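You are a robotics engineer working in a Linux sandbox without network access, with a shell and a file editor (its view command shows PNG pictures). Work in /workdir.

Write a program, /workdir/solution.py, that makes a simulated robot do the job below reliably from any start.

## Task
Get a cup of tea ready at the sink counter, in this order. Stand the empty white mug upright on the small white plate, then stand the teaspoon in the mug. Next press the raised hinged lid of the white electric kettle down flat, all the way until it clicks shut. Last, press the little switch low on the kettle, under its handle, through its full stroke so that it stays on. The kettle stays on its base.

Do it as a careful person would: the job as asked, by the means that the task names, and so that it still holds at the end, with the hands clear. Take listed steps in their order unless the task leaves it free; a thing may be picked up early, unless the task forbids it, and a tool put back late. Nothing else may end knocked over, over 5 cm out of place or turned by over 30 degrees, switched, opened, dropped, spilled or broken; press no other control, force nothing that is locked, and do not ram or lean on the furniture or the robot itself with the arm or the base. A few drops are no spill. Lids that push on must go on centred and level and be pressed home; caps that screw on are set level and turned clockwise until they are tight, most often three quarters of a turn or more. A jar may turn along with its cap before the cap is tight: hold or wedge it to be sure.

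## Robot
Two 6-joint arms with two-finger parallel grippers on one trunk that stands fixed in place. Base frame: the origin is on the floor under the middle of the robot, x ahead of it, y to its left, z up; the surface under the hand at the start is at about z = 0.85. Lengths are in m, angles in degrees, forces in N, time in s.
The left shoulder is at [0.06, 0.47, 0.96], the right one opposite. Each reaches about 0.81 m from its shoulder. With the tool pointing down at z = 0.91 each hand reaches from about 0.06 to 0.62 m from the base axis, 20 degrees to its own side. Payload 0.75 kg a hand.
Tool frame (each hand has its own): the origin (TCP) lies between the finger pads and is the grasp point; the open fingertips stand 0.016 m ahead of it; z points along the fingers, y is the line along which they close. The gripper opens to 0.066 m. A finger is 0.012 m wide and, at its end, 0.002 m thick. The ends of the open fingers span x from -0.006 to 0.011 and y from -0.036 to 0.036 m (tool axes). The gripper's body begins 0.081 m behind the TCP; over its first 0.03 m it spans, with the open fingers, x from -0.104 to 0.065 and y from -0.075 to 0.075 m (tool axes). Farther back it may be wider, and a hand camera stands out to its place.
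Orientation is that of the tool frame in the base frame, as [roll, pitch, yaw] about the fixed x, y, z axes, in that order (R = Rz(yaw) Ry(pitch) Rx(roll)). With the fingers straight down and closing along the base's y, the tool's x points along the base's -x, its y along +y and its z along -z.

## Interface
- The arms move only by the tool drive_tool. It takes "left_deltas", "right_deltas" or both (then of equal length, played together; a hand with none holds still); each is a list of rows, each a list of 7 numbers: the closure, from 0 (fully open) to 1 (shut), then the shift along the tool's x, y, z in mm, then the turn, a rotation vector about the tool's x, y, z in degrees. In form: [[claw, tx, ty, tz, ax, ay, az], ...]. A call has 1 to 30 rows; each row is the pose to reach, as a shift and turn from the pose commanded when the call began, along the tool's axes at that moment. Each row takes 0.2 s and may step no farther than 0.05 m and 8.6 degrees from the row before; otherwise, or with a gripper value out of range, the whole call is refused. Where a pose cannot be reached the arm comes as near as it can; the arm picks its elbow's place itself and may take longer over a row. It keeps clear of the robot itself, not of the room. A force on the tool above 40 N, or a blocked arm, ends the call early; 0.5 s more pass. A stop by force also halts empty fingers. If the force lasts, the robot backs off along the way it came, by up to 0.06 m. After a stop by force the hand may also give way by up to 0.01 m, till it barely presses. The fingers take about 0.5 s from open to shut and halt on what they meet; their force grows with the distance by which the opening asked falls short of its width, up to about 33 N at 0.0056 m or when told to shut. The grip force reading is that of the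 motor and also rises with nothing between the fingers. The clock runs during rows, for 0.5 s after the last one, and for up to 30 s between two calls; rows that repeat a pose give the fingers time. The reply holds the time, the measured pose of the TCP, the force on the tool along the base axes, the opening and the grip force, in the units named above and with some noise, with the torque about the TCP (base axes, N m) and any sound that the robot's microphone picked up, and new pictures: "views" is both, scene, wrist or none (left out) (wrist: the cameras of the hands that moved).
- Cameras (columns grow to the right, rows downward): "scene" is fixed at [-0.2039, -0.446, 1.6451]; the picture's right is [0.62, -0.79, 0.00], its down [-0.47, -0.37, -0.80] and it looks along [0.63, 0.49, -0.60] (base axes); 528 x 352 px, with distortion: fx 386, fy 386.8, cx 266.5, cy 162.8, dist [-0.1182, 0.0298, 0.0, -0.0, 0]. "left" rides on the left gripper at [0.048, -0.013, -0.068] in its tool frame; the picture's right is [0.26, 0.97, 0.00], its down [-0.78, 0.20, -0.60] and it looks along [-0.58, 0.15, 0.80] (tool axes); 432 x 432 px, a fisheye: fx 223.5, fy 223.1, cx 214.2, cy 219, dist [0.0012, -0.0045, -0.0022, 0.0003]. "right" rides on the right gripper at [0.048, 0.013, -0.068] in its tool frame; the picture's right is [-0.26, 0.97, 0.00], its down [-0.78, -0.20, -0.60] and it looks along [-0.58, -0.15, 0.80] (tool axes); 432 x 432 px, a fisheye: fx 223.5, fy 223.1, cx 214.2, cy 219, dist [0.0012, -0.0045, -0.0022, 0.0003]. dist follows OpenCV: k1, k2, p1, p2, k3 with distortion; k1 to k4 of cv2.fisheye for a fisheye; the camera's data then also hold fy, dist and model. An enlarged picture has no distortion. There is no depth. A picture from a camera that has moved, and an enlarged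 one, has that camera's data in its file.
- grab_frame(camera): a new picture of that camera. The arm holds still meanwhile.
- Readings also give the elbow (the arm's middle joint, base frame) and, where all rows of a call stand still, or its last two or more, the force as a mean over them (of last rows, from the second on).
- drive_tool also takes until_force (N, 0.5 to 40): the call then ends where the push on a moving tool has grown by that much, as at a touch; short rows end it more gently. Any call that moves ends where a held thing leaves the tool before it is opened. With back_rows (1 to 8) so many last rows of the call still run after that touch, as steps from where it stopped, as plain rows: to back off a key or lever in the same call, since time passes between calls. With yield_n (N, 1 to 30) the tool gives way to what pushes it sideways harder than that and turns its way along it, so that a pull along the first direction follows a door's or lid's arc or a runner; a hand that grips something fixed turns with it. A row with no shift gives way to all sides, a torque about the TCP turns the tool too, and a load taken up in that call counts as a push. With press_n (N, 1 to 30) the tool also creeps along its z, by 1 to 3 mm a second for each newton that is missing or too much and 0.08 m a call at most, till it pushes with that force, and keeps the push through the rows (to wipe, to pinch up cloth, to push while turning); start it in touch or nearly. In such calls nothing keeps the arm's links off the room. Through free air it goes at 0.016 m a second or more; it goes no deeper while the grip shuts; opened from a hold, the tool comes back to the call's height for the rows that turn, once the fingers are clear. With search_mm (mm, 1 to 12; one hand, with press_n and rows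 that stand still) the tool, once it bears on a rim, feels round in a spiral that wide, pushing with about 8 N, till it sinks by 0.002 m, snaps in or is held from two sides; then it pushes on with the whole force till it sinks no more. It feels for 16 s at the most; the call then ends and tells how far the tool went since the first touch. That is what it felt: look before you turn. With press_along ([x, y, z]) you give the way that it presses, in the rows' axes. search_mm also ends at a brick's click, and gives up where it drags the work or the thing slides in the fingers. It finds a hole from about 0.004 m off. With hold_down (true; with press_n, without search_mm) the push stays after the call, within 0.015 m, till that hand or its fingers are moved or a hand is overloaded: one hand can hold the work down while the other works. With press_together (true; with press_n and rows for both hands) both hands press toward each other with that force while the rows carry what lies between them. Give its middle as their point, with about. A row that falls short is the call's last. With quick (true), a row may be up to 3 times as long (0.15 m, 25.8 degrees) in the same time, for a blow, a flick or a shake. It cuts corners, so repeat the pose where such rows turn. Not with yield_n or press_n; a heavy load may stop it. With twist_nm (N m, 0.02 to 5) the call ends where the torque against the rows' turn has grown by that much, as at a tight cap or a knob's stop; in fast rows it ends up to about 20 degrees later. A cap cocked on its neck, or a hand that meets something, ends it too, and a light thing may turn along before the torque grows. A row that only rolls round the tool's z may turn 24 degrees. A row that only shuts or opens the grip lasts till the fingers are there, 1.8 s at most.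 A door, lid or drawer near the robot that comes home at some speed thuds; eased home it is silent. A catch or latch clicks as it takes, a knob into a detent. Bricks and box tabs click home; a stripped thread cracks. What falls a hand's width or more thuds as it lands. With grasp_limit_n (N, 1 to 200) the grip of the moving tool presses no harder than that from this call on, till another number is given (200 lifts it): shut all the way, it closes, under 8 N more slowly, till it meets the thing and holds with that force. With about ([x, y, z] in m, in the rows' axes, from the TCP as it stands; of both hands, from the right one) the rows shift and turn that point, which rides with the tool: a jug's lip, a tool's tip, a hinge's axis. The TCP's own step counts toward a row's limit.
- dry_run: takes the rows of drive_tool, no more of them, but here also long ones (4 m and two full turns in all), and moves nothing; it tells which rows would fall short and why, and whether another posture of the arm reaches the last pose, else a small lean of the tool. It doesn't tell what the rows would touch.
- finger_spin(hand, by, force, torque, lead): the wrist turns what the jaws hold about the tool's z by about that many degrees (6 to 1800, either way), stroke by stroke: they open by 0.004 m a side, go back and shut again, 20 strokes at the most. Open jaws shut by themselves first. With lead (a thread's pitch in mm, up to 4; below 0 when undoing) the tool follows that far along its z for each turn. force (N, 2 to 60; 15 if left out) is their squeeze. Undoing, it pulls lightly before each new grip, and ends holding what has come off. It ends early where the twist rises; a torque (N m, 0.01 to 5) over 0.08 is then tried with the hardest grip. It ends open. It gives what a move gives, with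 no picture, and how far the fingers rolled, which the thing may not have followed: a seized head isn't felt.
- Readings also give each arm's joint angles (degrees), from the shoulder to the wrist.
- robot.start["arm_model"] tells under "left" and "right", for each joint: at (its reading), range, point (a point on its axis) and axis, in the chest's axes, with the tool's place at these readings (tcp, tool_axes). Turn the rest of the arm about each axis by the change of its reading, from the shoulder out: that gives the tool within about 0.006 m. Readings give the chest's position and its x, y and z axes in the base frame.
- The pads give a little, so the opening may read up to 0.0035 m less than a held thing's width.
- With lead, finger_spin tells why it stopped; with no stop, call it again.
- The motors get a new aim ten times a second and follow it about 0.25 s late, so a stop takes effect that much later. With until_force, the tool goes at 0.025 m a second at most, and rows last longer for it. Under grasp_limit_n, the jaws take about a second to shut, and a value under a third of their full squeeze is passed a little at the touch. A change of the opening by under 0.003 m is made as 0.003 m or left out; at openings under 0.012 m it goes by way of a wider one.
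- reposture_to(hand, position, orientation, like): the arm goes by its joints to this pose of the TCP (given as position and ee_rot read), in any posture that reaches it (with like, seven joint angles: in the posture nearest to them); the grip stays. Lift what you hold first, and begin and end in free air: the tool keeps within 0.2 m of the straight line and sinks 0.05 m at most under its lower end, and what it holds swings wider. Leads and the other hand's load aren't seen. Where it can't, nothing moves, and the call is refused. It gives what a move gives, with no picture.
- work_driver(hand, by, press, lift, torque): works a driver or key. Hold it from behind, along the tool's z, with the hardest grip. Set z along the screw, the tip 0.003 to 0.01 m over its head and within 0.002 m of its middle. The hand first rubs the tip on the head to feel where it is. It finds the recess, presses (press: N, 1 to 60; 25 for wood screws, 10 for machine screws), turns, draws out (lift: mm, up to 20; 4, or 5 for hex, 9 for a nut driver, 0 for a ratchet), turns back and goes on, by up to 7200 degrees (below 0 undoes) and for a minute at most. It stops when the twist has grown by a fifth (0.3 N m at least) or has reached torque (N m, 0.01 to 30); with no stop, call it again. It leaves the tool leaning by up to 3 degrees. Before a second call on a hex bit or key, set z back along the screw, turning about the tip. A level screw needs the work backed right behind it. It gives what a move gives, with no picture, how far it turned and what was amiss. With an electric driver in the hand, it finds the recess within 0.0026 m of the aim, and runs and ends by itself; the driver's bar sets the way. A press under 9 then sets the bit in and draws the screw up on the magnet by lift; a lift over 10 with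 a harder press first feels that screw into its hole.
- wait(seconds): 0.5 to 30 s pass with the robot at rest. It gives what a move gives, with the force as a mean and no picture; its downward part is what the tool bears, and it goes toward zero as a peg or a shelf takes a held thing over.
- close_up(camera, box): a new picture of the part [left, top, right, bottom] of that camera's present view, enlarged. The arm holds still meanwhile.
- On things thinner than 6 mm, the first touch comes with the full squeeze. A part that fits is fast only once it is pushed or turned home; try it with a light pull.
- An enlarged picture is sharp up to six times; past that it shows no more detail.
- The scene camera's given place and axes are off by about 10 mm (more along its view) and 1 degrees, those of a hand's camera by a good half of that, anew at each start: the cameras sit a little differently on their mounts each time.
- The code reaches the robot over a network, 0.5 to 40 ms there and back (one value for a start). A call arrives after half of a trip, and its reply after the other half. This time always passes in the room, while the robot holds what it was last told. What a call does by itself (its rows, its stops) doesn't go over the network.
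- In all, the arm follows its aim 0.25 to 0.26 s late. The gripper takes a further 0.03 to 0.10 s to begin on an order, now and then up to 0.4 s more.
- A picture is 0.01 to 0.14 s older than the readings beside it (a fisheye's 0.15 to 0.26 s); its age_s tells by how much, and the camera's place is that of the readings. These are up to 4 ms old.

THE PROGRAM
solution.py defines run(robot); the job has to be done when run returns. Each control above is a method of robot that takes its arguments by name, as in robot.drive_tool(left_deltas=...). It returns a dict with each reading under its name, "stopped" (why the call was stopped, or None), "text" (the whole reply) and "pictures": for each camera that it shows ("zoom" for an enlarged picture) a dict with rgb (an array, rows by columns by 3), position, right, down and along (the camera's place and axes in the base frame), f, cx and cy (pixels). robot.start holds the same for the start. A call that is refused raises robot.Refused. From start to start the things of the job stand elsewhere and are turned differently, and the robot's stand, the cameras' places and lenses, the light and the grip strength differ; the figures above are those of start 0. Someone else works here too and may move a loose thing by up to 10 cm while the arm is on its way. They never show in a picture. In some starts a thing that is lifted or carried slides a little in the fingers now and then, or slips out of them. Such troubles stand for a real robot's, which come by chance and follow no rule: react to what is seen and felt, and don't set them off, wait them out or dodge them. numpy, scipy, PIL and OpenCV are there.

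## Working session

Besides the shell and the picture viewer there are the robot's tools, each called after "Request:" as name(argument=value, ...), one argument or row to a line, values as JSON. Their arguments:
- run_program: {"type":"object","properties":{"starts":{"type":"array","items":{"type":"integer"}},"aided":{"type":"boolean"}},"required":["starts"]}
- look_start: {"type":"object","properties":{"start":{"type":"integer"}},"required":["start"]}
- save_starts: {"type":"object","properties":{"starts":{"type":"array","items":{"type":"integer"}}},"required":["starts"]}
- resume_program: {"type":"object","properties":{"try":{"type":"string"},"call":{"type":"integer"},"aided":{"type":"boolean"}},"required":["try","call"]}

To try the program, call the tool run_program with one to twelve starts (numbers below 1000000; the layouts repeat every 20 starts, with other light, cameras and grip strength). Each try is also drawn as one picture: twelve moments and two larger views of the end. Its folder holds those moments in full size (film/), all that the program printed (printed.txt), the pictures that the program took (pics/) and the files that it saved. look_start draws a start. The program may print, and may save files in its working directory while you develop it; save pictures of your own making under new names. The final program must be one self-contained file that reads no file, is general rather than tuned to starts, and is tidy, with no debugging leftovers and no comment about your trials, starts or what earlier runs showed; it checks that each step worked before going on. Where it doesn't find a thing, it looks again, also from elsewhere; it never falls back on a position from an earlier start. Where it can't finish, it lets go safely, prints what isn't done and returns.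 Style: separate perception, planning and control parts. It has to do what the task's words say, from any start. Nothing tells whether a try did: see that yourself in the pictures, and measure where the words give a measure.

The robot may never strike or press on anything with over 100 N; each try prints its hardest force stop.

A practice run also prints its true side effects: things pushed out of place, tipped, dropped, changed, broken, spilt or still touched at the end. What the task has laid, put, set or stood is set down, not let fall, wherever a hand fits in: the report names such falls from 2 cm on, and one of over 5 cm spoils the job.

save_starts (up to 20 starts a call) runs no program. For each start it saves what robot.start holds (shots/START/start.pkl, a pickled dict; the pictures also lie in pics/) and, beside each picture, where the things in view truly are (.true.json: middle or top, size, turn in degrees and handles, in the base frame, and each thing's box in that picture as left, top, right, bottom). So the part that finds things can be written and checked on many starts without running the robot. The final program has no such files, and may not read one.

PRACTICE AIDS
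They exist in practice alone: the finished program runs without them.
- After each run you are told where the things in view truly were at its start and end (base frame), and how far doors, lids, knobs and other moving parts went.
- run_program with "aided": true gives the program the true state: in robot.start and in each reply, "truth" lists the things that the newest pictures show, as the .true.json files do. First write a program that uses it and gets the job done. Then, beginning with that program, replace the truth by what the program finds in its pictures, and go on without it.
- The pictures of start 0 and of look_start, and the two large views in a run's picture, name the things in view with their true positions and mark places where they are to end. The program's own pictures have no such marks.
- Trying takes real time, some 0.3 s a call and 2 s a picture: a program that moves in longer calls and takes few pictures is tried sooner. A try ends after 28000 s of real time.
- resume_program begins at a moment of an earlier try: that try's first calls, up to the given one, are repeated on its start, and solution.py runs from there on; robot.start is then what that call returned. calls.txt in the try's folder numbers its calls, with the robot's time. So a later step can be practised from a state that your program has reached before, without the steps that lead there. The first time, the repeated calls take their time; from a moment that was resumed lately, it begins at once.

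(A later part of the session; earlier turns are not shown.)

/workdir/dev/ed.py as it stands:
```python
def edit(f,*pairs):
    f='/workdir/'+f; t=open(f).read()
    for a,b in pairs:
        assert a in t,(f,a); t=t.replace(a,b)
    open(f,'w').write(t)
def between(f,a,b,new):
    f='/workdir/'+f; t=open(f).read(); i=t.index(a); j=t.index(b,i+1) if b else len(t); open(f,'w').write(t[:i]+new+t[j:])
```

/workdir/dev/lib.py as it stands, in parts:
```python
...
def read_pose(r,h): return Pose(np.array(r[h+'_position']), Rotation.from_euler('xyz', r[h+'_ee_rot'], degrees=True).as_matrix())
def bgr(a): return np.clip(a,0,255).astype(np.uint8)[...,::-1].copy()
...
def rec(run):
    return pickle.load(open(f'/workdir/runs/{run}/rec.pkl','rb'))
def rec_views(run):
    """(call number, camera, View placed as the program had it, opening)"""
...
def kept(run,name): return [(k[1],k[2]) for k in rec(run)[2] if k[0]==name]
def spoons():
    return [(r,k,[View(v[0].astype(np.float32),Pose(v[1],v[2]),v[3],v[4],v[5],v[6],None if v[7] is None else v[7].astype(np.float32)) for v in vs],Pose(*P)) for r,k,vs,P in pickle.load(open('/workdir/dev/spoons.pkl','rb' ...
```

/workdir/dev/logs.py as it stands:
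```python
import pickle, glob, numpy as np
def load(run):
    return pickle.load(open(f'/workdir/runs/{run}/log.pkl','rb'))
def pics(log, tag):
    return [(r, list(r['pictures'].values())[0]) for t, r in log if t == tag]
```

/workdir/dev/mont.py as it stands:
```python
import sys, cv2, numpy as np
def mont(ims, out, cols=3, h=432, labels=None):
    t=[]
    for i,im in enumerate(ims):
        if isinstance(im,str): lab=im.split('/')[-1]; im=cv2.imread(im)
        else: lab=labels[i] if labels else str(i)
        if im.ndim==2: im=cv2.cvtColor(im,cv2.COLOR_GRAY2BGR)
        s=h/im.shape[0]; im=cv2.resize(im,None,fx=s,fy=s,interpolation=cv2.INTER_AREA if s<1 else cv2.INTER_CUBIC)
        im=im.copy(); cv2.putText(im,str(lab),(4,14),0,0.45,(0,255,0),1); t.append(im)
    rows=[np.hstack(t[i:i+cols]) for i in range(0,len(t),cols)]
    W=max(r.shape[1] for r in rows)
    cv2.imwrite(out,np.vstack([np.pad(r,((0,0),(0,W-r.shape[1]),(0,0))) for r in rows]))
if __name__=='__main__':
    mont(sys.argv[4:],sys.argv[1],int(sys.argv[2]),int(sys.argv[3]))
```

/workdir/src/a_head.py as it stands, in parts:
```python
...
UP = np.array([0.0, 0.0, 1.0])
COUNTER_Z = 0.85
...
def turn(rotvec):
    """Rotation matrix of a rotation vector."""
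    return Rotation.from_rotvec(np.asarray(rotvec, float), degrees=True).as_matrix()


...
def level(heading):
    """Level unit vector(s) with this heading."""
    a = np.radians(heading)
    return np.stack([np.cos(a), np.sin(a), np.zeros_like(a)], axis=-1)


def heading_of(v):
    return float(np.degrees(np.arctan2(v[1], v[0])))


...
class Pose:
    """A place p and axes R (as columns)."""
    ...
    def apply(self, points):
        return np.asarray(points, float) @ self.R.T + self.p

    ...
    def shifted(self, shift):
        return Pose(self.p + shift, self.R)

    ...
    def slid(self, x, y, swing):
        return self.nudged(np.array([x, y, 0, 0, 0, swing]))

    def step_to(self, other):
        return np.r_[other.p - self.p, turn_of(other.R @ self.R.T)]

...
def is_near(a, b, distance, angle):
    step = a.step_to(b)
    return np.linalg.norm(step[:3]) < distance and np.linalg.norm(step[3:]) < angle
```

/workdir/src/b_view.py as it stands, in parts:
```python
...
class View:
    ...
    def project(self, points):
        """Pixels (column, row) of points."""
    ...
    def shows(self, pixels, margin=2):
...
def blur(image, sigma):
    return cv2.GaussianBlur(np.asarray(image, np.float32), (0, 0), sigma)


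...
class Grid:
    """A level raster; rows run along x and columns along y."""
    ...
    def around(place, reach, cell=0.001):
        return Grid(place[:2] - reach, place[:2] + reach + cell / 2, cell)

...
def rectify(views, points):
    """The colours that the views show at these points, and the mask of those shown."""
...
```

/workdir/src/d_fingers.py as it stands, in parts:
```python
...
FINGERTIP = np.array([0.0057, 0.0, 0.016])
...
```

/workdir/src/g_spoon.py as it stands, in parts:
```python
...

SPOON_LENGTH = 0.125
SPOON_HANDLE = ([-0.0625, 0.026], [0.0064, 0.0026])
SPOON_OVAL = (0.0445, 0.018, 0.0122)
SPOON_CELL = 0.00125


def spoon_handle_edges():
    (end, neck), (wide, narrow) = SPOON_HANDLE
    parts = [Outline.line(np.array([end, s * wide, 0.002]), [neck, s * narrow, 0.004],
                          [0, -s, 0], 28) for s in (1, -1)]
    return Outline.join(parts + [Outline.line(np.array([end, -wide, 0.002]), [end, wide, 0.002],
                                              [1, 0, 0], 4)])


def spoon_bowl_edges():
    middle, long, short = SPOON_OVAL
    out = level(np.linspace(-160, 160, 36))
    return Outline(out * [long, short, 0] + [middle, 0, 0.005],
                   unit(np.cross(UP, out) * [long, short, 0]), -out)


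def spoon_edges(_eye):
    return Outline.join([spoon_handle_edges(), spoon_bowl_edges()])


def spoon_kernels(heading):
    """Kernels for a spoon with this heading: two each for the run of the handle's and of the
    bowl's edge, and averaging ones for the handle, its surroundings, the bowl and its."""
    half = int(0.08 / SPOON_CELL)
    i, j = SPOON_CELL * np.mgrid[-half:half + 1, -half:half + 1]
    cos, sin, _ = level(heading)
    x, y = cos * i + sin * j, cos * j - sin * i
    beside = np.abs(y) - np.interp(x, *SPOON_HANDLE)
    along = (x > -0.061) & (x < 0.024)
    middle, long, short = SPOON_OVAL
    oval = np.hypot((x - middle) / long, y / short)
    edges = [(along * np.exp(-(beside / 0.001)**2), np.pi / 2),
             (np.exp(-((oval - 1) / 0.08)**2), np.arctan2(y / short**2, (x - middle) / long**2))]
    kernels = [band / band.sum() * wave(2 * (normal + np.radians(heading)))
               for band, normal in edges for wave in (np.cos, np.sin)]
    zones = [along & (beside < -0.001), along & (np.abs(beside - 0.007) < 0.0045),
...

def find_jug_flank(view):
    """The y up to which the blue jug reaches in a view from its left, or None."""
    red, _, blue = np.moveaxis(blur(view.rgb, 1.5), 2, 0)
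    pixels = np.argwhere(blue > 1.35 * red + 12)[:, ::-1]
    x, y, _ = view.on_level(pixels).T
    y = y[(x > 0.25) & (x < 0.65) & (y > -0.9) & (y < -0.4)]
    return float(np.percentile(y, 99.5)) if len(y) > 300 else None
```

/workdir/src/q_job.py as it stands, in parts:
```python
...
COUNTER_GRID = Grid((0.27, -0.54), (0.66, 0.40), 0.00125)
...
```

View /workdir/view/a.png

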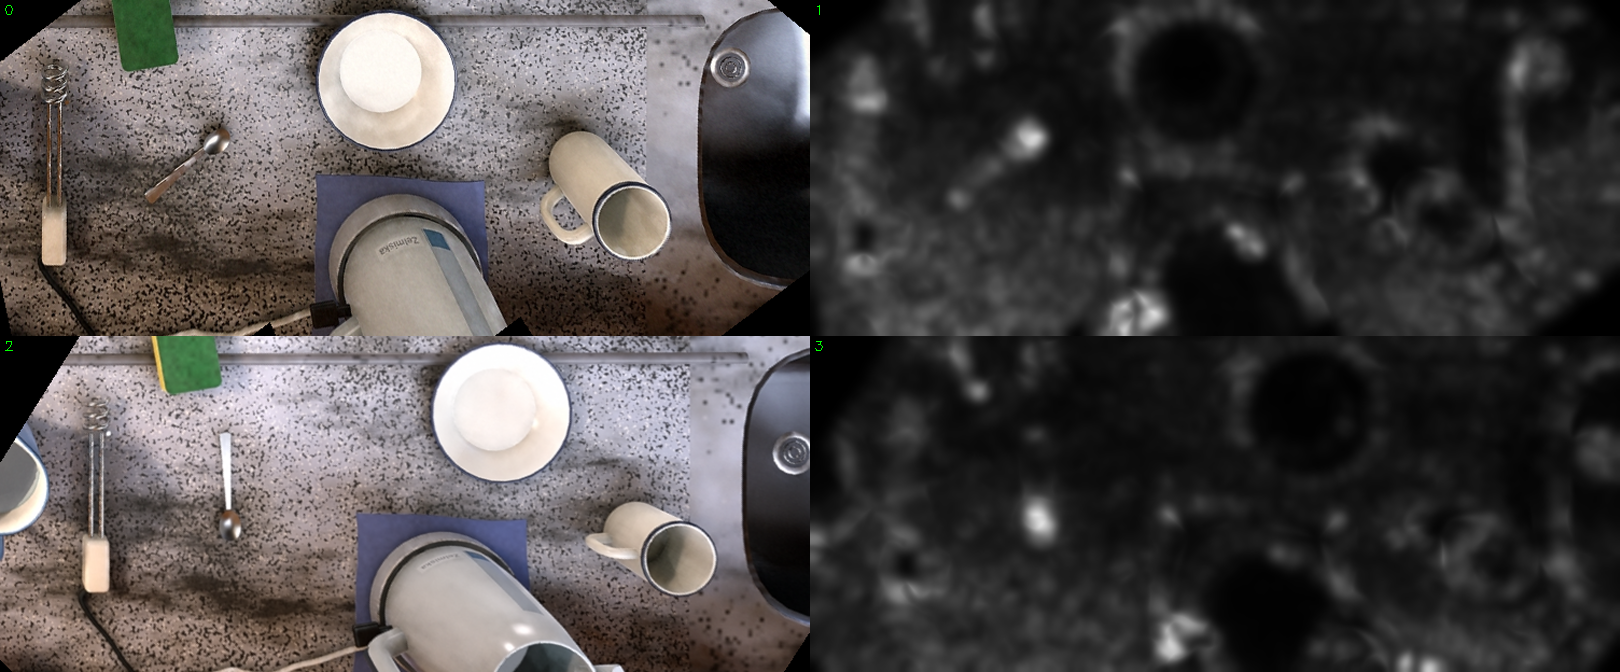

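```bash
cd /workdir && python - <<'E'
exec(open('dev/ed.py').read())
between('src/g_spoon.py','SPOON_LENGTH = 0.125','def find_jug_flank','''SPOON_LENGTH = 0.125
SPOON_HANDLE = ([-0.0625, 0.026], [0.0064, 0.0026])
SPOON_HEIGHTS = ([-0.0625, 0.026, 0.035], [0.002, 0.004, 0.0055])
SPOON_OVAL = (0.0445, 0.018, 0.0122)
SPOON_STRIP = Grid((-0.086, -0.0225), (0.076, 0.023), 0.00125)


def swirl(image, shown):
    """How strongly an image is shaded in more than one direction round each place."""
    dx, dy = np.gradient(blur(image, 1.5))
    xx, yy, xy = (blur(shown * a * b, 5.0) for a, b in ((dx, dx), (dy, dy), (dx, dy)))
    return np.sqrt(np.maximum((xx + yy) / 2 - np.hypot((xx - yy) / 2, xy), 0))


def without_spots(grey):
    return cv2.morphologyEx(grey, cv2.MORPH_CLOSE, cv2.getStructuringElement(cv2.MORPH_ELLIPSE, (5, 5)))


def find_gleams(views, grid, count):
    """The places that shine most like curved steel, each with how much it does."""
    colours, shown = rectify(views, grid.points(COUNTER_Z + 0.005))
    shown = cv2.erode(shown.astype(np.uint8), np.ones((9, 9)))
    colours = np.log(colours + 15)
    gleam = 17 * np.sqrt(swirl(without_spots(blur(colours.mean(axis=2), 0.6)), shown)
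                         * swirl(colours[..., 0] - colours[..., 2], shown))
    peaks = np.argwhere((gleam == cv2.dilate(gleam, np.ones((17, 17)))) & (gleam > 0.25))
    return sorted(((gleam[tuple(peak)], grid.place(peak)) for peak in peaks),
                  key=lambda found: -found[0])[:count]


def spoon_zones():
    """Weights over SPOON_STRIP for the parts of a spoon and of its surroundings."""
    x, y, _ = np.moveaxis(SPOON_STRIP.points(), -1, 0)
    middle, long, short = SPOON_OVAL
    beside = np.abs(y) - np.interp(x, *SPOON_HANDLE)
    along = (x > -0.061) & (x < 0.024)
    oval = np.hypot((x - middle) / long, y / short)
    margin = along & (np.abs(beside - 0.007) < 0.0045)
    zones = {"handle": along & (beside < -0.001), "flanks": along * np.exp(-(beside / 0.001)**2),
             "left": margin & (y > 0), "right": margin & (y < 0),
             "past": (x < -0.066) & (beside < 0.002),
             "bowl": oval < 0.85, "brim": np.exp(-((oval - 1) / 0.08)**2),
             "around": (oval > 1.2) & (oval < 1.8) & (x > 0.03)}
    zones = {name: zone / zone.sum() for name, zone in zones.items()}
    normal = np.arctan2(y / short**2, (x - middle) / long**2)
    zones.update(brim_cos=zones["brim"] * np.cos(2 * normal), brim_sin=zones["brim"] * np.sin(2 * normal))
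    return {name: np.float32(zone) for name, zone in zones.items()}


SPOON_ZONES = spoon_zones()


def spoon_cues(views, guess, reach):
    wide = Grid(np.subtract(SPOON_STRIP.low, reach), np.add(SPOON_STRIP.high, reach), SPOON_STRIP.cell)
    points = wide.points()
    points[..., 2] = np.interp(points[..., 0], *SPOON_HEIGHTS)
    colours, shown = rectify(views, guess.apply(points))
    shown = cv2.erode(shown.astype(np.uint8), np.ones((5, 5)))
    colours = blur(np.log(colours + 15), 0.6)
    dx, dy = np.gradient(colours, axis=(0, 1))
    xx, yy, xy = (np.einsum("ijk,ijk->ij", a, b) / 3 for a, b in ((dx, dx), (dy, dy), (dx, dy)))
    crosswise, slanting = (shown * part / (xx + yy + 0.025**2) for part in (xx - yy, 2 * xy))
    rough = shown * np.minimum(np.sqrt(xx), 0.06) + 0.003
    grey = colours.mean(axis=2)
    spots = np.where(shown, np.minimum(without_spots(grey) - grey, 0.15), 0.03) + 0.003

    def mean(image, zone):
        return cv2.matchTemplate(np.float32(image), SPOON_ZONES[zone], cv2.TM_CCORR)

    return np.stack([-mean(crosswise, "flanks"), -mean(crosswise, "past"),
                     1 - mean(rough, "handle") / np.minimum(mean(rough, "left"), mean(rough, "right")),
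                     mean(crosswise, "brim_cos") + mean(slanting, "brim_sin"),
                     1 - mean(spots, "bowl") / mean(spots, "around")], -1)


''')
E
cat > dev/t30.py <<'E'
exec(open('/workdir/dev/lib.py').read())
W=np.array([1,-.5,.5,1,.5])
def match(views,guess,reach):
    c=spoon_cues(views,guess,reach); s=np.clip(c,[-1,0,-1,-1,-1],1)@W; i=np.unravel_index(s.argmax(),s.shape)
    return s[i],guess.shifted(guess.R@np.r_[np.array(i)*SPOON_STRIP.cell-reach,0]),c[i]
R=[]
for r,k,vs,P in spoons()[int(sys.argv[1])::2]:
    t0=time.time(); g=COUNTER_GRID if k=='scene' else Grid.around(P.p,0.2,.00125); F=[]
    for gl,place in find_gleams(vs,g,12):
        some=[v for v in vs if v.shows(v.project(place),-60)]
        s,pose,c=max((match(some,Pose(place-SPOON_OVAL[0]*level(h),turn(h*UP)),.015) for h in range(0,360,4)),key=lambda m:m[0])
        s,pose,c=max((match(some,pose.slid(0,0,h),.0025) for h in np.arange(-3,3.1,1)),key=lambda m:m[0])
        e=P.step_to(pose); F.append(np.r_[is_near(P,pose,.008,6),s,gl,c,pose.p[:2],heading_of(pose.R[:,0]),1000*e[:3]@P.R[:,:2],e[5]])
    F=np.array(F); R.append((r,k,F)); T=F[F[:,0]>0]; N=F[F[:,0]==0]
    print(r[4:],k[0],T[T[:,1].argmax()][[1,2,3,4,5,6,7,11,12,13]].round(2) if len(T) else None,N[(N[:,1]+N[:,2]).argmax()][1:10].round(2),'%.1f'%(time.time()-t0))
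pickle.dump(R,open('/tmp/R%s.pkl'%sys.argv[1],'wb'))
E
export OMP_NUM_THREADS=1; (python dev/t30.py 0 > /tmp/o0 & python dev/t30.py 1 > /tmp/o1; wait); cat /tmp/o0 /tmp/o1
```

```text
start0 s [ 1.35  0.82  0.45  0.02  0.35  0.52  0.43 -0.06 -0.76 -1.09] [ 1.15  0.57  0.31 -0.26 -0.04  0.45  0.82  0.6  -0.46] 8.6
start5 s [ 1.95  0.87  0.85 -0.07  0.77  0.42  0.59  0.31 -0.34  0.23] [1.27 0.76 0.39 0.2  0.4  0.37 0.84 0.64 0.13] 10.8
start2 s [ 1.43  0.82  0.72  0.16  0.46  0.34  0.42  0.05 -0.28  0.35] [ 1.08  0.73  0.73  0.25  0.27  0.21  0.26  0.64 -0.26] 10.8
start1 s [ 1.37  0.68  0.52 -0.03  0.61  0.39  0.31 -0.52  0.57  0.77] [1.26 0.73 0.58 0.44 0.3  0.31 0.89 0.62 0.11] 10.4
start3 s [1.89 0.92 0.94 0.02 0.77 0.46 0.24 0.94 0.47 0.16] [1.3  0.75 0.66 0.28 0.07 0.38 0.74 0.62 0.13] 11.2
start4 s [ 1.87  0.92  0.76 -0.08  0.61  0.46  0.67  0.2   1.57  2.58] [ 1.03  0.82  0.72  0.17  0.34  0.27 -0.08  0.65 -0.21] 11.8
start7 s [ 1.7   0.8   0.84 -0.04  0.57  0.45  0.25  4.1   0.47  1.02] [ 0.99  0.78  0.69  0.33  0.35  0.23  0.13  0.64 -0.15] 10.1
start8 s [ 1.82  0.94  0.9  -0.01  0.79  0.35  0.34  0.12  0.21 -0.1 ] [ 1.13  0.83  0.54  0.26  0.31  0.48  0.18  0.64 -0.21] 10.5
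start10 s [ 1.91  0.76  0.8  -0.06  0.65  0.57  0.42  0.1  -0.57  0.33] [ 1.21  0.62  0.4  -0.26  0.07  0.34  0.86  0.6  -0.47] 10.6
start10 s [ 1.87  0.7   0.83 -0.13  0.6   0.53  0.43  0.35  0.38  0.45] [ 1.26  0.57  0.35 -0.18  0.04  0.46  0.86  0.6  -0.46] 10.7
start15 s [ 1.61  0.91  0.74 -0.02  0.46  0.46  0.36 -1.62 -1.08 -1.22] [ 0.87  0.96  0.64  0.31  0.36  0.04  0.33  0.64 -0.2 ] 10.1
start19 s [ 1.94  0.89  0.9  -0.01  0.69  0.46  0.45  0.27 -0.02  0.56] [ 1.07  0.74  0.68  0.38  0.37  0.27  0.26  0.65 -0.27] 10.6
start0 h [ 1.13  0.58  0.68 -0.03  0.64  0.05  0.16 -2.84  0.62  1.06] [ 1.12  0.72  0.17 -0.03  0.2   0.45  0.79  0.55 -0.55] 7.6
start5 h [ 1.66  0.58  0.65  0.01  0.41  0.58  0.45  0.58 -0.55 -0.2 ] [ 1.45  0.77  0.54  0.27  0.39  0.41  0.85  0.3  -0.26] 4.1
start2 h [ 1.22  0.55  0.55  0.21  0.57  0.43  0.12  0.86 -0.53  0.76] [ 1.1   0.68  0.24  0.    0.54  0.44  0.29  0.69 -0.45] 9.7
start1 h [ 1.76  0.73  0.68 -0.01  0.47  0.61  0.49  0.44 -0.22  0.84] [ 1.07  0.65  0.1  -0.    0.26  0.39  0.91  0.54 -0.55] 10.1
start3 h [ 1.67  0.8   0.5  -0.07  0.44  0.69  0.53  0.11 -0.3   0.07] [ 1.14  0.77  0.1  -0.    0.34  0.46  0.83  0.3  -0.34] 8.6
start4 h [ 1.64  0.59  0.7  -0.08  0.5   0.46  0.47 -0.64 -0.17  0.23] [ 1.39  0.65  0.83  0.21  0.53  0.27  0.25  0.65 -0.22] 8.9
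start7 h [ 1.38  0.84  0.48 -0.03  0.33  0.67  0.14  0.98 -0.09  0.43] [ 1.16  0.8   0.43 -0.06  0.04  0.28  0.85  0.6  -0.43] 10.0
start8 h [ 1.27  0.69  0.68 -0.05 -0.01  0.49  0.22  0.77  0.36  0.2 ] [ 0.96  0.61  0.   -0.    0.31  0.38  0.84  0.31 -0.41] 6.1
start10 h [ 1.14  0.73  0.55 -0.04  0.02  0.36  0.44  0.69 -0.15  1.29] [ 1.2   0.27  0.59  0.01  0.17  0.31  0.46  0.66 -0.27] 8.4
start10 h [ 1.27  0.51  0.82 -0.04  0.34  0.26  0.04  1.4   0.08  0.55] [ 0.9   0.59  0.46  0.02 -0.01  0.22  0.47  0.56 -0.15] 9.8
start15 h [ 1.68  0.59  0.87  0.    0.69  0.43  0.07  0.04 -0.25  0.47] [ 1.55  0.38  0.71  0.12  0.07  0.42  0.89  0.37 -0.57] 9.9
start19 h [ 1.73  0.64  0.78 -0.01  0.35  0.62  0.33  0.61 -0.59  0.14] [ 0.96  0.67  0.43  0.01  0.14  0.2   0.53  0.3  -0.45] 5.9
```

```bash
cd /workdir && python - <<'E'
exec(open('dev/ed.py').read())
edit('src/g_spoon.py',('''    return np.stack([-mean(crosswise, "flanks")''','''    gx, gy = np.gradient(blur(without_spots(grey), 1.0)); hx, hy = np.gradient(blur(colours[..., 0] - colours[..., 2], 1.0))
    def lm(a, b):
        A, B, C = (mean(shown * p, "bowl") for p in (a * a, b * b, a * b))
        return np.sqrt(np.maximum((A + B) / 2 - np.hypot((A - B) / 2, C), 0))
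    return np.stack([-mean(crosswise, "flanks")'''),('''1 - mean(spots, "bowl") / mean(spots, "around")], -1)''','''1 - mean(spots, "bowl") / mean(spots, "around"), 5 * lm(gx, gy), 15 * lm(hx, hy), 20*np.minimum(mean(rough, "left"), mean(rough, "right"))], -1)'''),('oval < 0.85','oval < 0.8'))
edit('dev/t30.py',('W=np.array([1,-.5,.5,1,.5])','W=np.array([1,-.5,.5,1,.3,1,1,0])'),('np.clip(c,[-1,0,-1,-1,-1],1)','np.clip(c,[-1,0,-1,-1,-1,0,0,0],[1,1,1,1,.5,.4,.4,1])'),('[[1,2,3,4,5,6,7,11,12,13]]','[[1,2,3,4,5,6,7,8,9,10]]'),('[1:10]','[1:13]'),('(N[:,1]+N[:,2])','N[:,1]'))
E
export OMP_NUM_THREADS=1; (python dev/t30.py 0 > /tmp/o0 & python dev/t30.py 1 > /tmp/o1; wait); cat /tmp/o0 /tmp/o1
```

```text
start0 s [2.07 0.82 0.45 0.02 0.35 0.52 0.43 0.41 0.44 0.92] [ 1.51  0.73  0.37  0.14  0.34  0.18  0.34  0.35  0.44  0.53  0.61 -0.17] 15.0
start5 s [ 2.61  0.87  0.85 -0.07  0.77  0.42  0.57  0.43  0.54  0.82] [ 1.55  0.62  0.58  0.22  0.24  0.22  0.28  0.39  0.26  0.78  0.64 -0.16] 15.7
start2 s [2.15 0.82 0.72 0.14 0.48 0.32 0.46 0.41 0.4  0.78] [ 1.52  0.69  0.51  0.17  0.09  0.29  0.32  0.38  0.28  0.75  0.64 -0.27] 16.0
start1 s [ 1.97  0.68  0.52 -0.03  0.61  0.39  0.28  0.27  0.46  0.86] [ 1.68  0.9   0.32  0.01  0.41  0.28  0.32  0.53  0.38  0.38  0.58 -0.17] 15.8
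start3 s [ 2.59  0.92  0.93 -0.03  0.76  0.45  0.2   0.37  0.46  0.83] [ 1.59  0.7   0.59  0.2   0.18  0.25  0.15  0.38  0.34  0.83  0.64 -0.2 ] 13.2
start4 s [ 2.48  0.92  0.76 -0.08  0.61  0.46  0.68  0.42  0.49  0.86] [ 1.58  0.82  0.62  0.28  0.37  0.15  0.02  0.45  0.36  0.93  0.65 -0.22] 13.5
start7 s [ 2.44  0.8   0.84 -0.04  0.57  0.45  0.23  0.44  0.5   0.93] [ 1.56  0.62  0.6  -0.12  0.25  0.12  0.32  0.32  0.31  0.91  0.47 -0.31] 13.9
start8 s [ 2.54  0.94  0.9  -0.01  0.79  0.35  0.31  0.42  0.59  0.67] [ 1.66  0.83  0.65  0.16  0.35  0.16  0.07  0.47  0.34  0.83  0.64 -0.21] 16.9
start10 s [ 2.37  0.76  0.82 -0.07  0.67  0.4   0.5   0.27  0.4   0.79] [ 1.49  0.6   0.5   0.17  0.41  0.19  0.4   0.17  0.41  0.5   0.57 -0.15] 15.8
start10 s [ 2.39  0.7   0.83 -0.13  0.6   0.53  0.41  0.32  0.29  0.71] [ 1.59  0.72  0.39  0.01  0.46  0.14  0.39  0.32  0.39  0.4   0.47 -0.09] 16.6
start15 s [ 2.33  0.91  0.74 -0.02  0.46  0.46  0.34  0.5   0.53  0.99] [ 1.65  0.96  0.53  0.09  0.15  0.34 -0.06  0.39  0.39  0.85  0.64 -0.21] 16.6
start19 s [ 2.64  0.89  0.9  -0.01  0.69  0.46  0.45  0.48  0.43  0.61] [ 1.6   0.74  0.33  0.14  0.45  0.27  0.31  0.36  0.41  0.51  0.6  -0.22] 17.1
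start0 h [ 1.7   0.58  0.63 -0.01  0.63  0.13 -0.08  0.34  0.31  0.87] [ 1.49  0.72  0.83  0.04  0.03  0.    0.25  0.36  0.22  0.73  0.6  -0.48] 14.7
start5 h [2.22 0.58 0.65 0.01 0.41 0.58 0.42 0.31 0.35 0.81] [ 1.49  0.77  0.5   0.05  0.49  0.04  0.41  0.21  0.44  0.39  0.3  -0.26] 6.3
start2 h [1.81 0.55 0.55 0.21 0.57 0.43 0.1  0.28 0.33 0.81] [ 1.44  0.83  0.36 -0.    0.38  0.07  0.3   0.32  0.53  0.23  0.74 -0.43] 14.4
start1 h [ 2.37  0.73  0.68 -0.01  0.47  0.61  0.49  0.31  0.39  0.8 ] [ 1.53  0.55  0.54  0.34  0.39  0.28  0.39  0.23  0.35  0.52  0.65 -0.19] 15.4
start3 h [ 2.3   0.8   0.5  -0.07  0.44  0.69  0.49  0.36  0.38  0.87] [ 1.36  0.55  0.42  0.    0.04  0.34  0.81  0.04  0.39  0.53  0.31 -0.39] 13.1
start4 h [ 2.12  0.59  0.7  -0.08  0.5   0.46  0.46  0.28  0.29  0.83] [ 1.81  0.65  0.85  0.41  0.55  0.17  0.37  0.31  0.3   0.83  0.65 -0.22] 10.9
start7 h [ 2.13  0.84  0.48 -0.03  0.33  0.67  0.1   0.4   0.53  0.93] [ 1.57  0.34  0.75  0.22  0.49  0.21  0.44  0.15  0.2   0.79  0.65 -0.18] 13.1
start8 h [ 1.96  0.69  0.68 -0.05 -0.01  0.49  0.22  0.35  0.39  0.57] [ 1.22  0.35  0.46  0.05  0.24  0.09  0.72  0.05  0.36  0.28  0.53 -0.17] 7.5
start10 h [ 1.84  0.73  0.56 -0.04  0.02  0.36  0.4   0.41  0.43  0.83] [ 1.46  0.28  0.63  0.09  0.24  0.26  0.32  0.24  0.16  0.84  0.66 -0.28] 12.8
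start10 h [ 1.68  0.51  0.82 -0.07  0.32  0.25 -0.02  0.24  0.22  0.73] [ 1.43  0.59  0.61  0.03  0.09  0.14  0.13  0.21  0.6   0.55  0.6  -0.15] 16.0
start15 h [2.3  0.59 0.87 0.   0.69 0.43 0.03 0.35 0.3  0.88] [ 1.52  0.38  0.7   0.17 -0.02  0.31  0.45  0.31  0.15  0.35  0.37 -0.55] 15.4
start19 h [ 2.4   0.64  0.78 -0.01  0.35  0.62  0.3   0.44  0.35  0.66] [ 1.44  0.3   0.74  0.    0.61  0.13  0.06  0.15  0.1   0.6   0.3  -0.29] 9.3
```

```bash
cd /workdir && for r in runs/009* runs/010*; do echo $r; awk '/stand_spoon/,/shut_lid/' $r/notes.txt | grep -E "press|!!|recover" | cut -c1-150; done; awk '/stand_spoon/,/shut_lid/' runs/010_start7/notes.txt | cut -c1-170
```

```text
runs/009_start0
[105] press 5.4 1.4/6 -0.7/4 -0.7/17
[127] press 106.2 102.2/5 98.4/6 97.8/10
runs/009_start5
[109] press 4.5 1.9/7 0.3/10 0.3/15
[132] press 106.2 101.5/5 97.8/3
runs/010_start1
[97] press 4.6 1.2/9 1.1/17 1.0/20
[101] > recover the mug is out of the spoon's reach
[137] press 5.3 2.8/7 1.6/11 1.5/14
[141] > recover the mug is out of the spoon's reach
[178] press 4.8 1.6/8 1.4/16 1.3/20
[182] > recover the mug is out of the spoon's reach
[218] press 4.8 1.4/11 1.3/17 1.3/21
[222] > recover the mug is out of the spoon's reach
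runs/010_start10
[214] press 5.6 4.8/4 4.3/4
[218] > recover the spoon is not in the hand
[251] press 5.3 2.0/5 -0.1/11 -0.2/16
[257] !! None stopped in row 3 (right hand): the held thing left the tool; the commanded pose is now the measured one
[257] > recover the right arm was stopped (stopped in row 3 (right hand): the held thing left the tool; th
[292] press 6.0 6.0/17 6.0/12
[296] > recover the spoon is not in the hand
[334] press 6.0 5.9/12 6.0/17
[338] > recover the spoon is not in the hand
runs/010_start15
[173] press 4.7 2.7/5 1.3/7 1.1/12
[175] !! None stopped in row 6 (right hand): the held thing left the tool; the commanded pose is now the measured one
[175] > recover the right arm was stopped (stopped in row 6 (right hand): the held thing left the tool; th
[209] press 4.5 2.2/6 0.8/4 0.9/17
[213] > recover the mug is out of the spoon's reach
[250] press 4.6 1.1/10 0.9/14 0.9/14
[254] > recover the mug is out of the spoon's reach
[294] press 4.2 2.1/6 1.1/11 0.8/18
[298] > recover the mug is out of the spoon's reach
runs/010_start19
[180] press 4.6 1.1/6 0.1/15 0.1/24
[181] !! None stopped in row 1 (right hand): the force on the tool passed its limit at 45 N (the readings are from after the stop); the commanded pose
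[200] press 105.5 101.5/6 97.9/8 97.3/10
runs/010_start3
[105] press 4.9 1.4/6 -0.7/12 -0.8/18
[128] press 105.7 102.5/5 99.2/6 98.7/8 98.5/6
runs/010_start4
[92] press 4.4 2.0/7 0.9/12 0.8/13
[113] press 106.0 101.9/5 100.8/7 100.4/8
runs/010_start7
[103] press 5.6 3.2/6 0.5/9 0.4/9
[125] press 107.7 105.1/6 104.8/8 104.7/7
runs/010_start8
[129] press 5.4 2.2/6 -0.0/13 -0.0/12
[130] !! None stopped in row 1 (right hand): the force on the tool passed its limit at 40 N (the readings are from after the stop); the commanded pose
[138] > recover the mug is not where it was
[181] press 4.4 2.1/4 0.0/8 -0.0/17
[200] press 105.1 100.3/6 100.4/9 100.3/8
[76] > stand_spoon_in_mug
[76] find_spoon P[464.2, -326.5, 850.0]h-122z[0.0, 0.0, 1.0]
[83]   sight r 349 [-2, -3, 1, 1, 2, -4] tip [479, -298, 935] open 66.0
[83] find_spoon P[463.8, -327.6, 850.0]h-121z[0.0, 0.0, 1.0]
[89]   sight r 221 [0, 0, 0, 0, 0, 0] tip [481, -300, 890] open 66.0
[98]   sight r 71 [0, 0, 0, 0, 0, 0] tip [479, -299, 858] open 34.1
[103] press 5.6 3.2/6 0.5/9 0.4/9
[107]   sight r 80 [0, 0, 0, 0, 0, 0] tip [481, -303, 871] open 11.8
[112]   sight r 392 [-2, -2, 3, 1, 0, 0] tip [311, -35, 995] open 11.8
[112]   rim mug  [0.79]
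[112] find_mug Mug[354.3, -22.7, 856.0] None
[120] truth 75 [0.952, 1.075] centre-mug [27.0, 11.0, 158.0] expected [26.0, 9.0, 158.0]
[125] press 107.7 105.1/6 104.8/8 104.7/7
[127] truth 75 [0.862, 0.985] centre-mug [9.0, 5.0, 68.0] expected [9.0, 3.0, 68.0]
[131] truth 61 [0.862, 0.976] centre-mug [21.0, 9.0, 63.0] expected [-55.0, -18.0, 107.0]
[140]   rim plate [350.1, -20.0, 850.0] [0.71, 0.89, 0.67]
[140]   rim mug  [0.58, 0.97, 0.96]
[140] find_mug Mug[352.4, -22.6, 856.0] 250.0
[141] in mug? {'name': 'teaspoon', 'centre': [0.377, -0.012, 0.919], 'size': [0.125, 0.023, 0.007], 'yaw': -165.0, 'tilt': 61, 'foot_top_z': [0.862, 0.976]}
[141] > shut_lid
```

```bash
cd /workdir && cat > dev/t31.py <<'E'
exec(open('/workdir/dev/lib.py').read())
run=sys.argv[1]; s,log,keeps=rec(run); h=sys.argv[4] if len(sys.argv)>4 else 'right'
for i in range(int(sys.argv[2]),int(sys.argv[3])+1):
    n,kw,r=log[i-1]
    if n!='drive_tool': print(i,n); continue
    P=read_pose(r,h); print(i,'t%.1f'%r['time'],np.round(kw.get(h+'_deltas',[[0]])[-1],1),len(kw.get(h+'_deltas',[])),'tip',(1000*P.apply(FINGERTIP)).round(1),'F',r[h+'_wrist_force'],'T',r[h+'_wrist_torque'],'w',r[h+'_gripper_width'],r[h+'_grip_force'],str(r['stopped'])[:300])
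E
python dev/t31.py 010_start19 176 184; python dev/t31.py 010_start8 125 133; python dev/t31.py 010_start7 99 106
```

```text
176 grab_frame
177 t247.1 [ 0.5 -0.5 -0.4  3.1 -0.1  0.1  0. ] 2 tip [ 362.5 -327.6  854.7] F [2.6, -0.1, 6.5] T [-0.12, 0.36, -0.06] w 0.0341 0.1 None
178 t248.0 [ 0.5  0.4 -0.5  3.4  0.1  0.1  0. ] 2 tip [ 362.9 -327.6  851.2] F [3.6, 0.9, 6.4] T [-0.12, 0.35, -0.02] w 0.0341 0.0 None
179 t248.9 [ 0.5 -0.2 -0.   3.5  0.  -0.1  0. ] 2 tip [ 363.1 -327.2  850.2] F [2.8, 1.0, 15.2] T [-0.37, 0.58, -0.02] w 0.0343 0.6 None
180 t249.9 [ 0.5 -0.4  0.8  3.   0.  -0.2  0. ] 2 tip [ 363.4 -327.   850.2] F [3.8, 1.3, 24.5] T [-0.58, 0.75, -0.08] w 0.0347 2.7 None
181 t250.6 [1. 0. 0. 0. 0. 0. 0.] 6 tip [ 362.5 -328.8  850.4] F [2.3, 1.8, 0.2] T [-0.03, 0.31, -0.03] w 0.0189 0.1 stopped in row 1 (right hand): the force on the tool passed its limit at 45 N (the readings are from after the stop); the commanded pose is now the measured one
182 t252.3 [  1.    3.8  -5.  -43.4   1.5   0.7  -0.3] 6 tip [ 363.  -327.4  884.2] F [-1.2, 1.0, -9.3] T [0.08, -0.35, 0.01] w 0.0118 32.8 None
183 t253.1 [1. 0. 0. 0. 0. 0. 0.] 1 tip [ 363.3 -327.3  884.5] F [-0.8, 1.4, -10.9] T [0.07, -0.37, 0.04] w 0.0118 33.6 None
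184 grab_frame
125 grab_frame
126 t179.2 [ 0.5 -3.  -1.2  3.1  0.1 -0.1 -0.3] 2 tip [ 451.  -218.   855.3] F [1.6, 0.4, 5.2] T [-0.24, 0.25, 0.08] w 0.0339 0.0 None
127 t180.1 [ 0.5 -0.2  0.4  3.5 -0.  -0.   0. ] 2 tip [ 450.3 -217.8  852.1] F [3.2, 1.5, 5.6] T [-0.23, 0.28, 0.08] w 0.0339 0.1 None
128 t181.0 [ 0.5  2.4  1.3  3.7 -0.1 -0.   0.2] 2 tip [ 450.9 -217.6  849.9] F [3.1, 3.5, 13.3] T [-0.45, 0.5, 0.01] w 0.0344 0.7 None
129 t182.0 [ 0.5  1.2  0.8  3.  -0.2  0.3 -0.2] 2 tip [ 451.1 -217.4  849.9] F [-5.8, -1.9, 12.3] T [-0.18, -0.06, -0.05] w 0.0347 2.5 None
130 t182.8 [1. 0. 0. 0. 0. 0. 0.] 6 tip [ 450.7 -219.7  850.4] F [-4.0, -3.6, -1.9] T [0.28, -0.24, -0.03] w 0.0221 0.0 stopped in row 1 (right hand): the force on the tool passed its limit at 40 N (the readings are from after the stop); the commanded pose is now the measured one
131 t184.6 [  1.   -2.1  -7.8 -48.1   2.3   0.5  -0.6] 6 tip [ 450.5 -215.3  884.6] F [0.6, 0.2, -8.6] T [0.13, -0.32, 0.0] w 0.0118 26.6 None
132 t185.3 [1. 0. 0. 0. 0. 0. 0.] 1 tip [ 450.6 -215.2  885. ] F [1.2, 0.4, -7.9] T [0.09, -0.36, 0.0] w 0.0118 25.8 None
133 grab_frame
99 t130.0 [ 0.5  2.9 -0.6 17.  -0.9  1.2 -0.1] 2 tip [ 484.3 -296.9  856.2] F [-2.5, -0.8, 4.3] T [-0.1, 0.34, -0.02] w 0.0341 0.1 None
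100 t130.9 [ 0.5  0.6  2.5  1.6 -0.2  0.8 -0.1] 2 tip [ 483.4 -296.2  855.2] F [1.2, 0.6, 3.9] T [0.04, 0.07, 0.01] w 0.0341 0.0 None
101 t131.9 [ 0.5 -1.4 -0.9  3.   0.3 -0.4 -0. ] 2 tip [ 484.5 -295.3  852.8] F [3.7, 1.0, 5.9] T [-0.04, 0.37, 0.0] w 0.0341 0.0 None
102 t132.8 [ 0.5  0.7 -0.1  3.  -0.2 -0.   0.1] 2 tip [ 483.8 -295.2  850.1] F [6.8, 3.3, 9.4] T [-0.17, 0.42, 0.0] w 0.0338 0.0 None
103 t133.7 [ 0.5  1.   0.1  3.  -0.3  0.3 -0.1] 2 tip [ 483.9 -295.3  850. ] F [-6.3, -3.0, 8.7] T [0.01, -0.09, 0.04] w 0.0341 0.0 None
104 t135.7 [1. 0. 0. 0. 0. 0. 0.] 6 tip [ 481.8 -293.5  849.6] F [0.4, 1.7, 13.2] T [-0.1, 0.52, -0.08] w 0.0118 33.3 None
105 t137.6 [  1.   -0.2  -8.1 -46.7   1.7  -1.3   0.2] 7 tip [ 484.  -300.2  870.3] F [-2.6, -0.2, -10.1] T [0.21, -0.35, -0.09] w 0.0118 32.9 None
106 t138.3 [1. 0. 0. 0. 0. 0. 0.] 1 tip [ 484.2 -300.1  870.8] F [-1.6, 0.2, -8.9] T [0.15, -0.29, -0.02] w 0.0118 33.3 None
```

```bash
cd /workdir && cat > dev/t32.py <<'E'
exec(open('/workdir/dev/lib.py').read())
ims=[];lab=[]
for run in sorted(glob.glob('/workdir/runs/010*')):
    run=run.split('/')[-1]; vs={i:v for i,c,v,o in rec_views(run)}
    ks=kept(run,'inmug')
    if ks: ims.append(bgr(vs[ks[-1][0]].rgb)); lab.append(run[4:])
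mont(ims,'/workdir/view/a.png',4,380,lab)
E
rm -f view/a.png; python dev/t32.py
```

```text
(no output)
```

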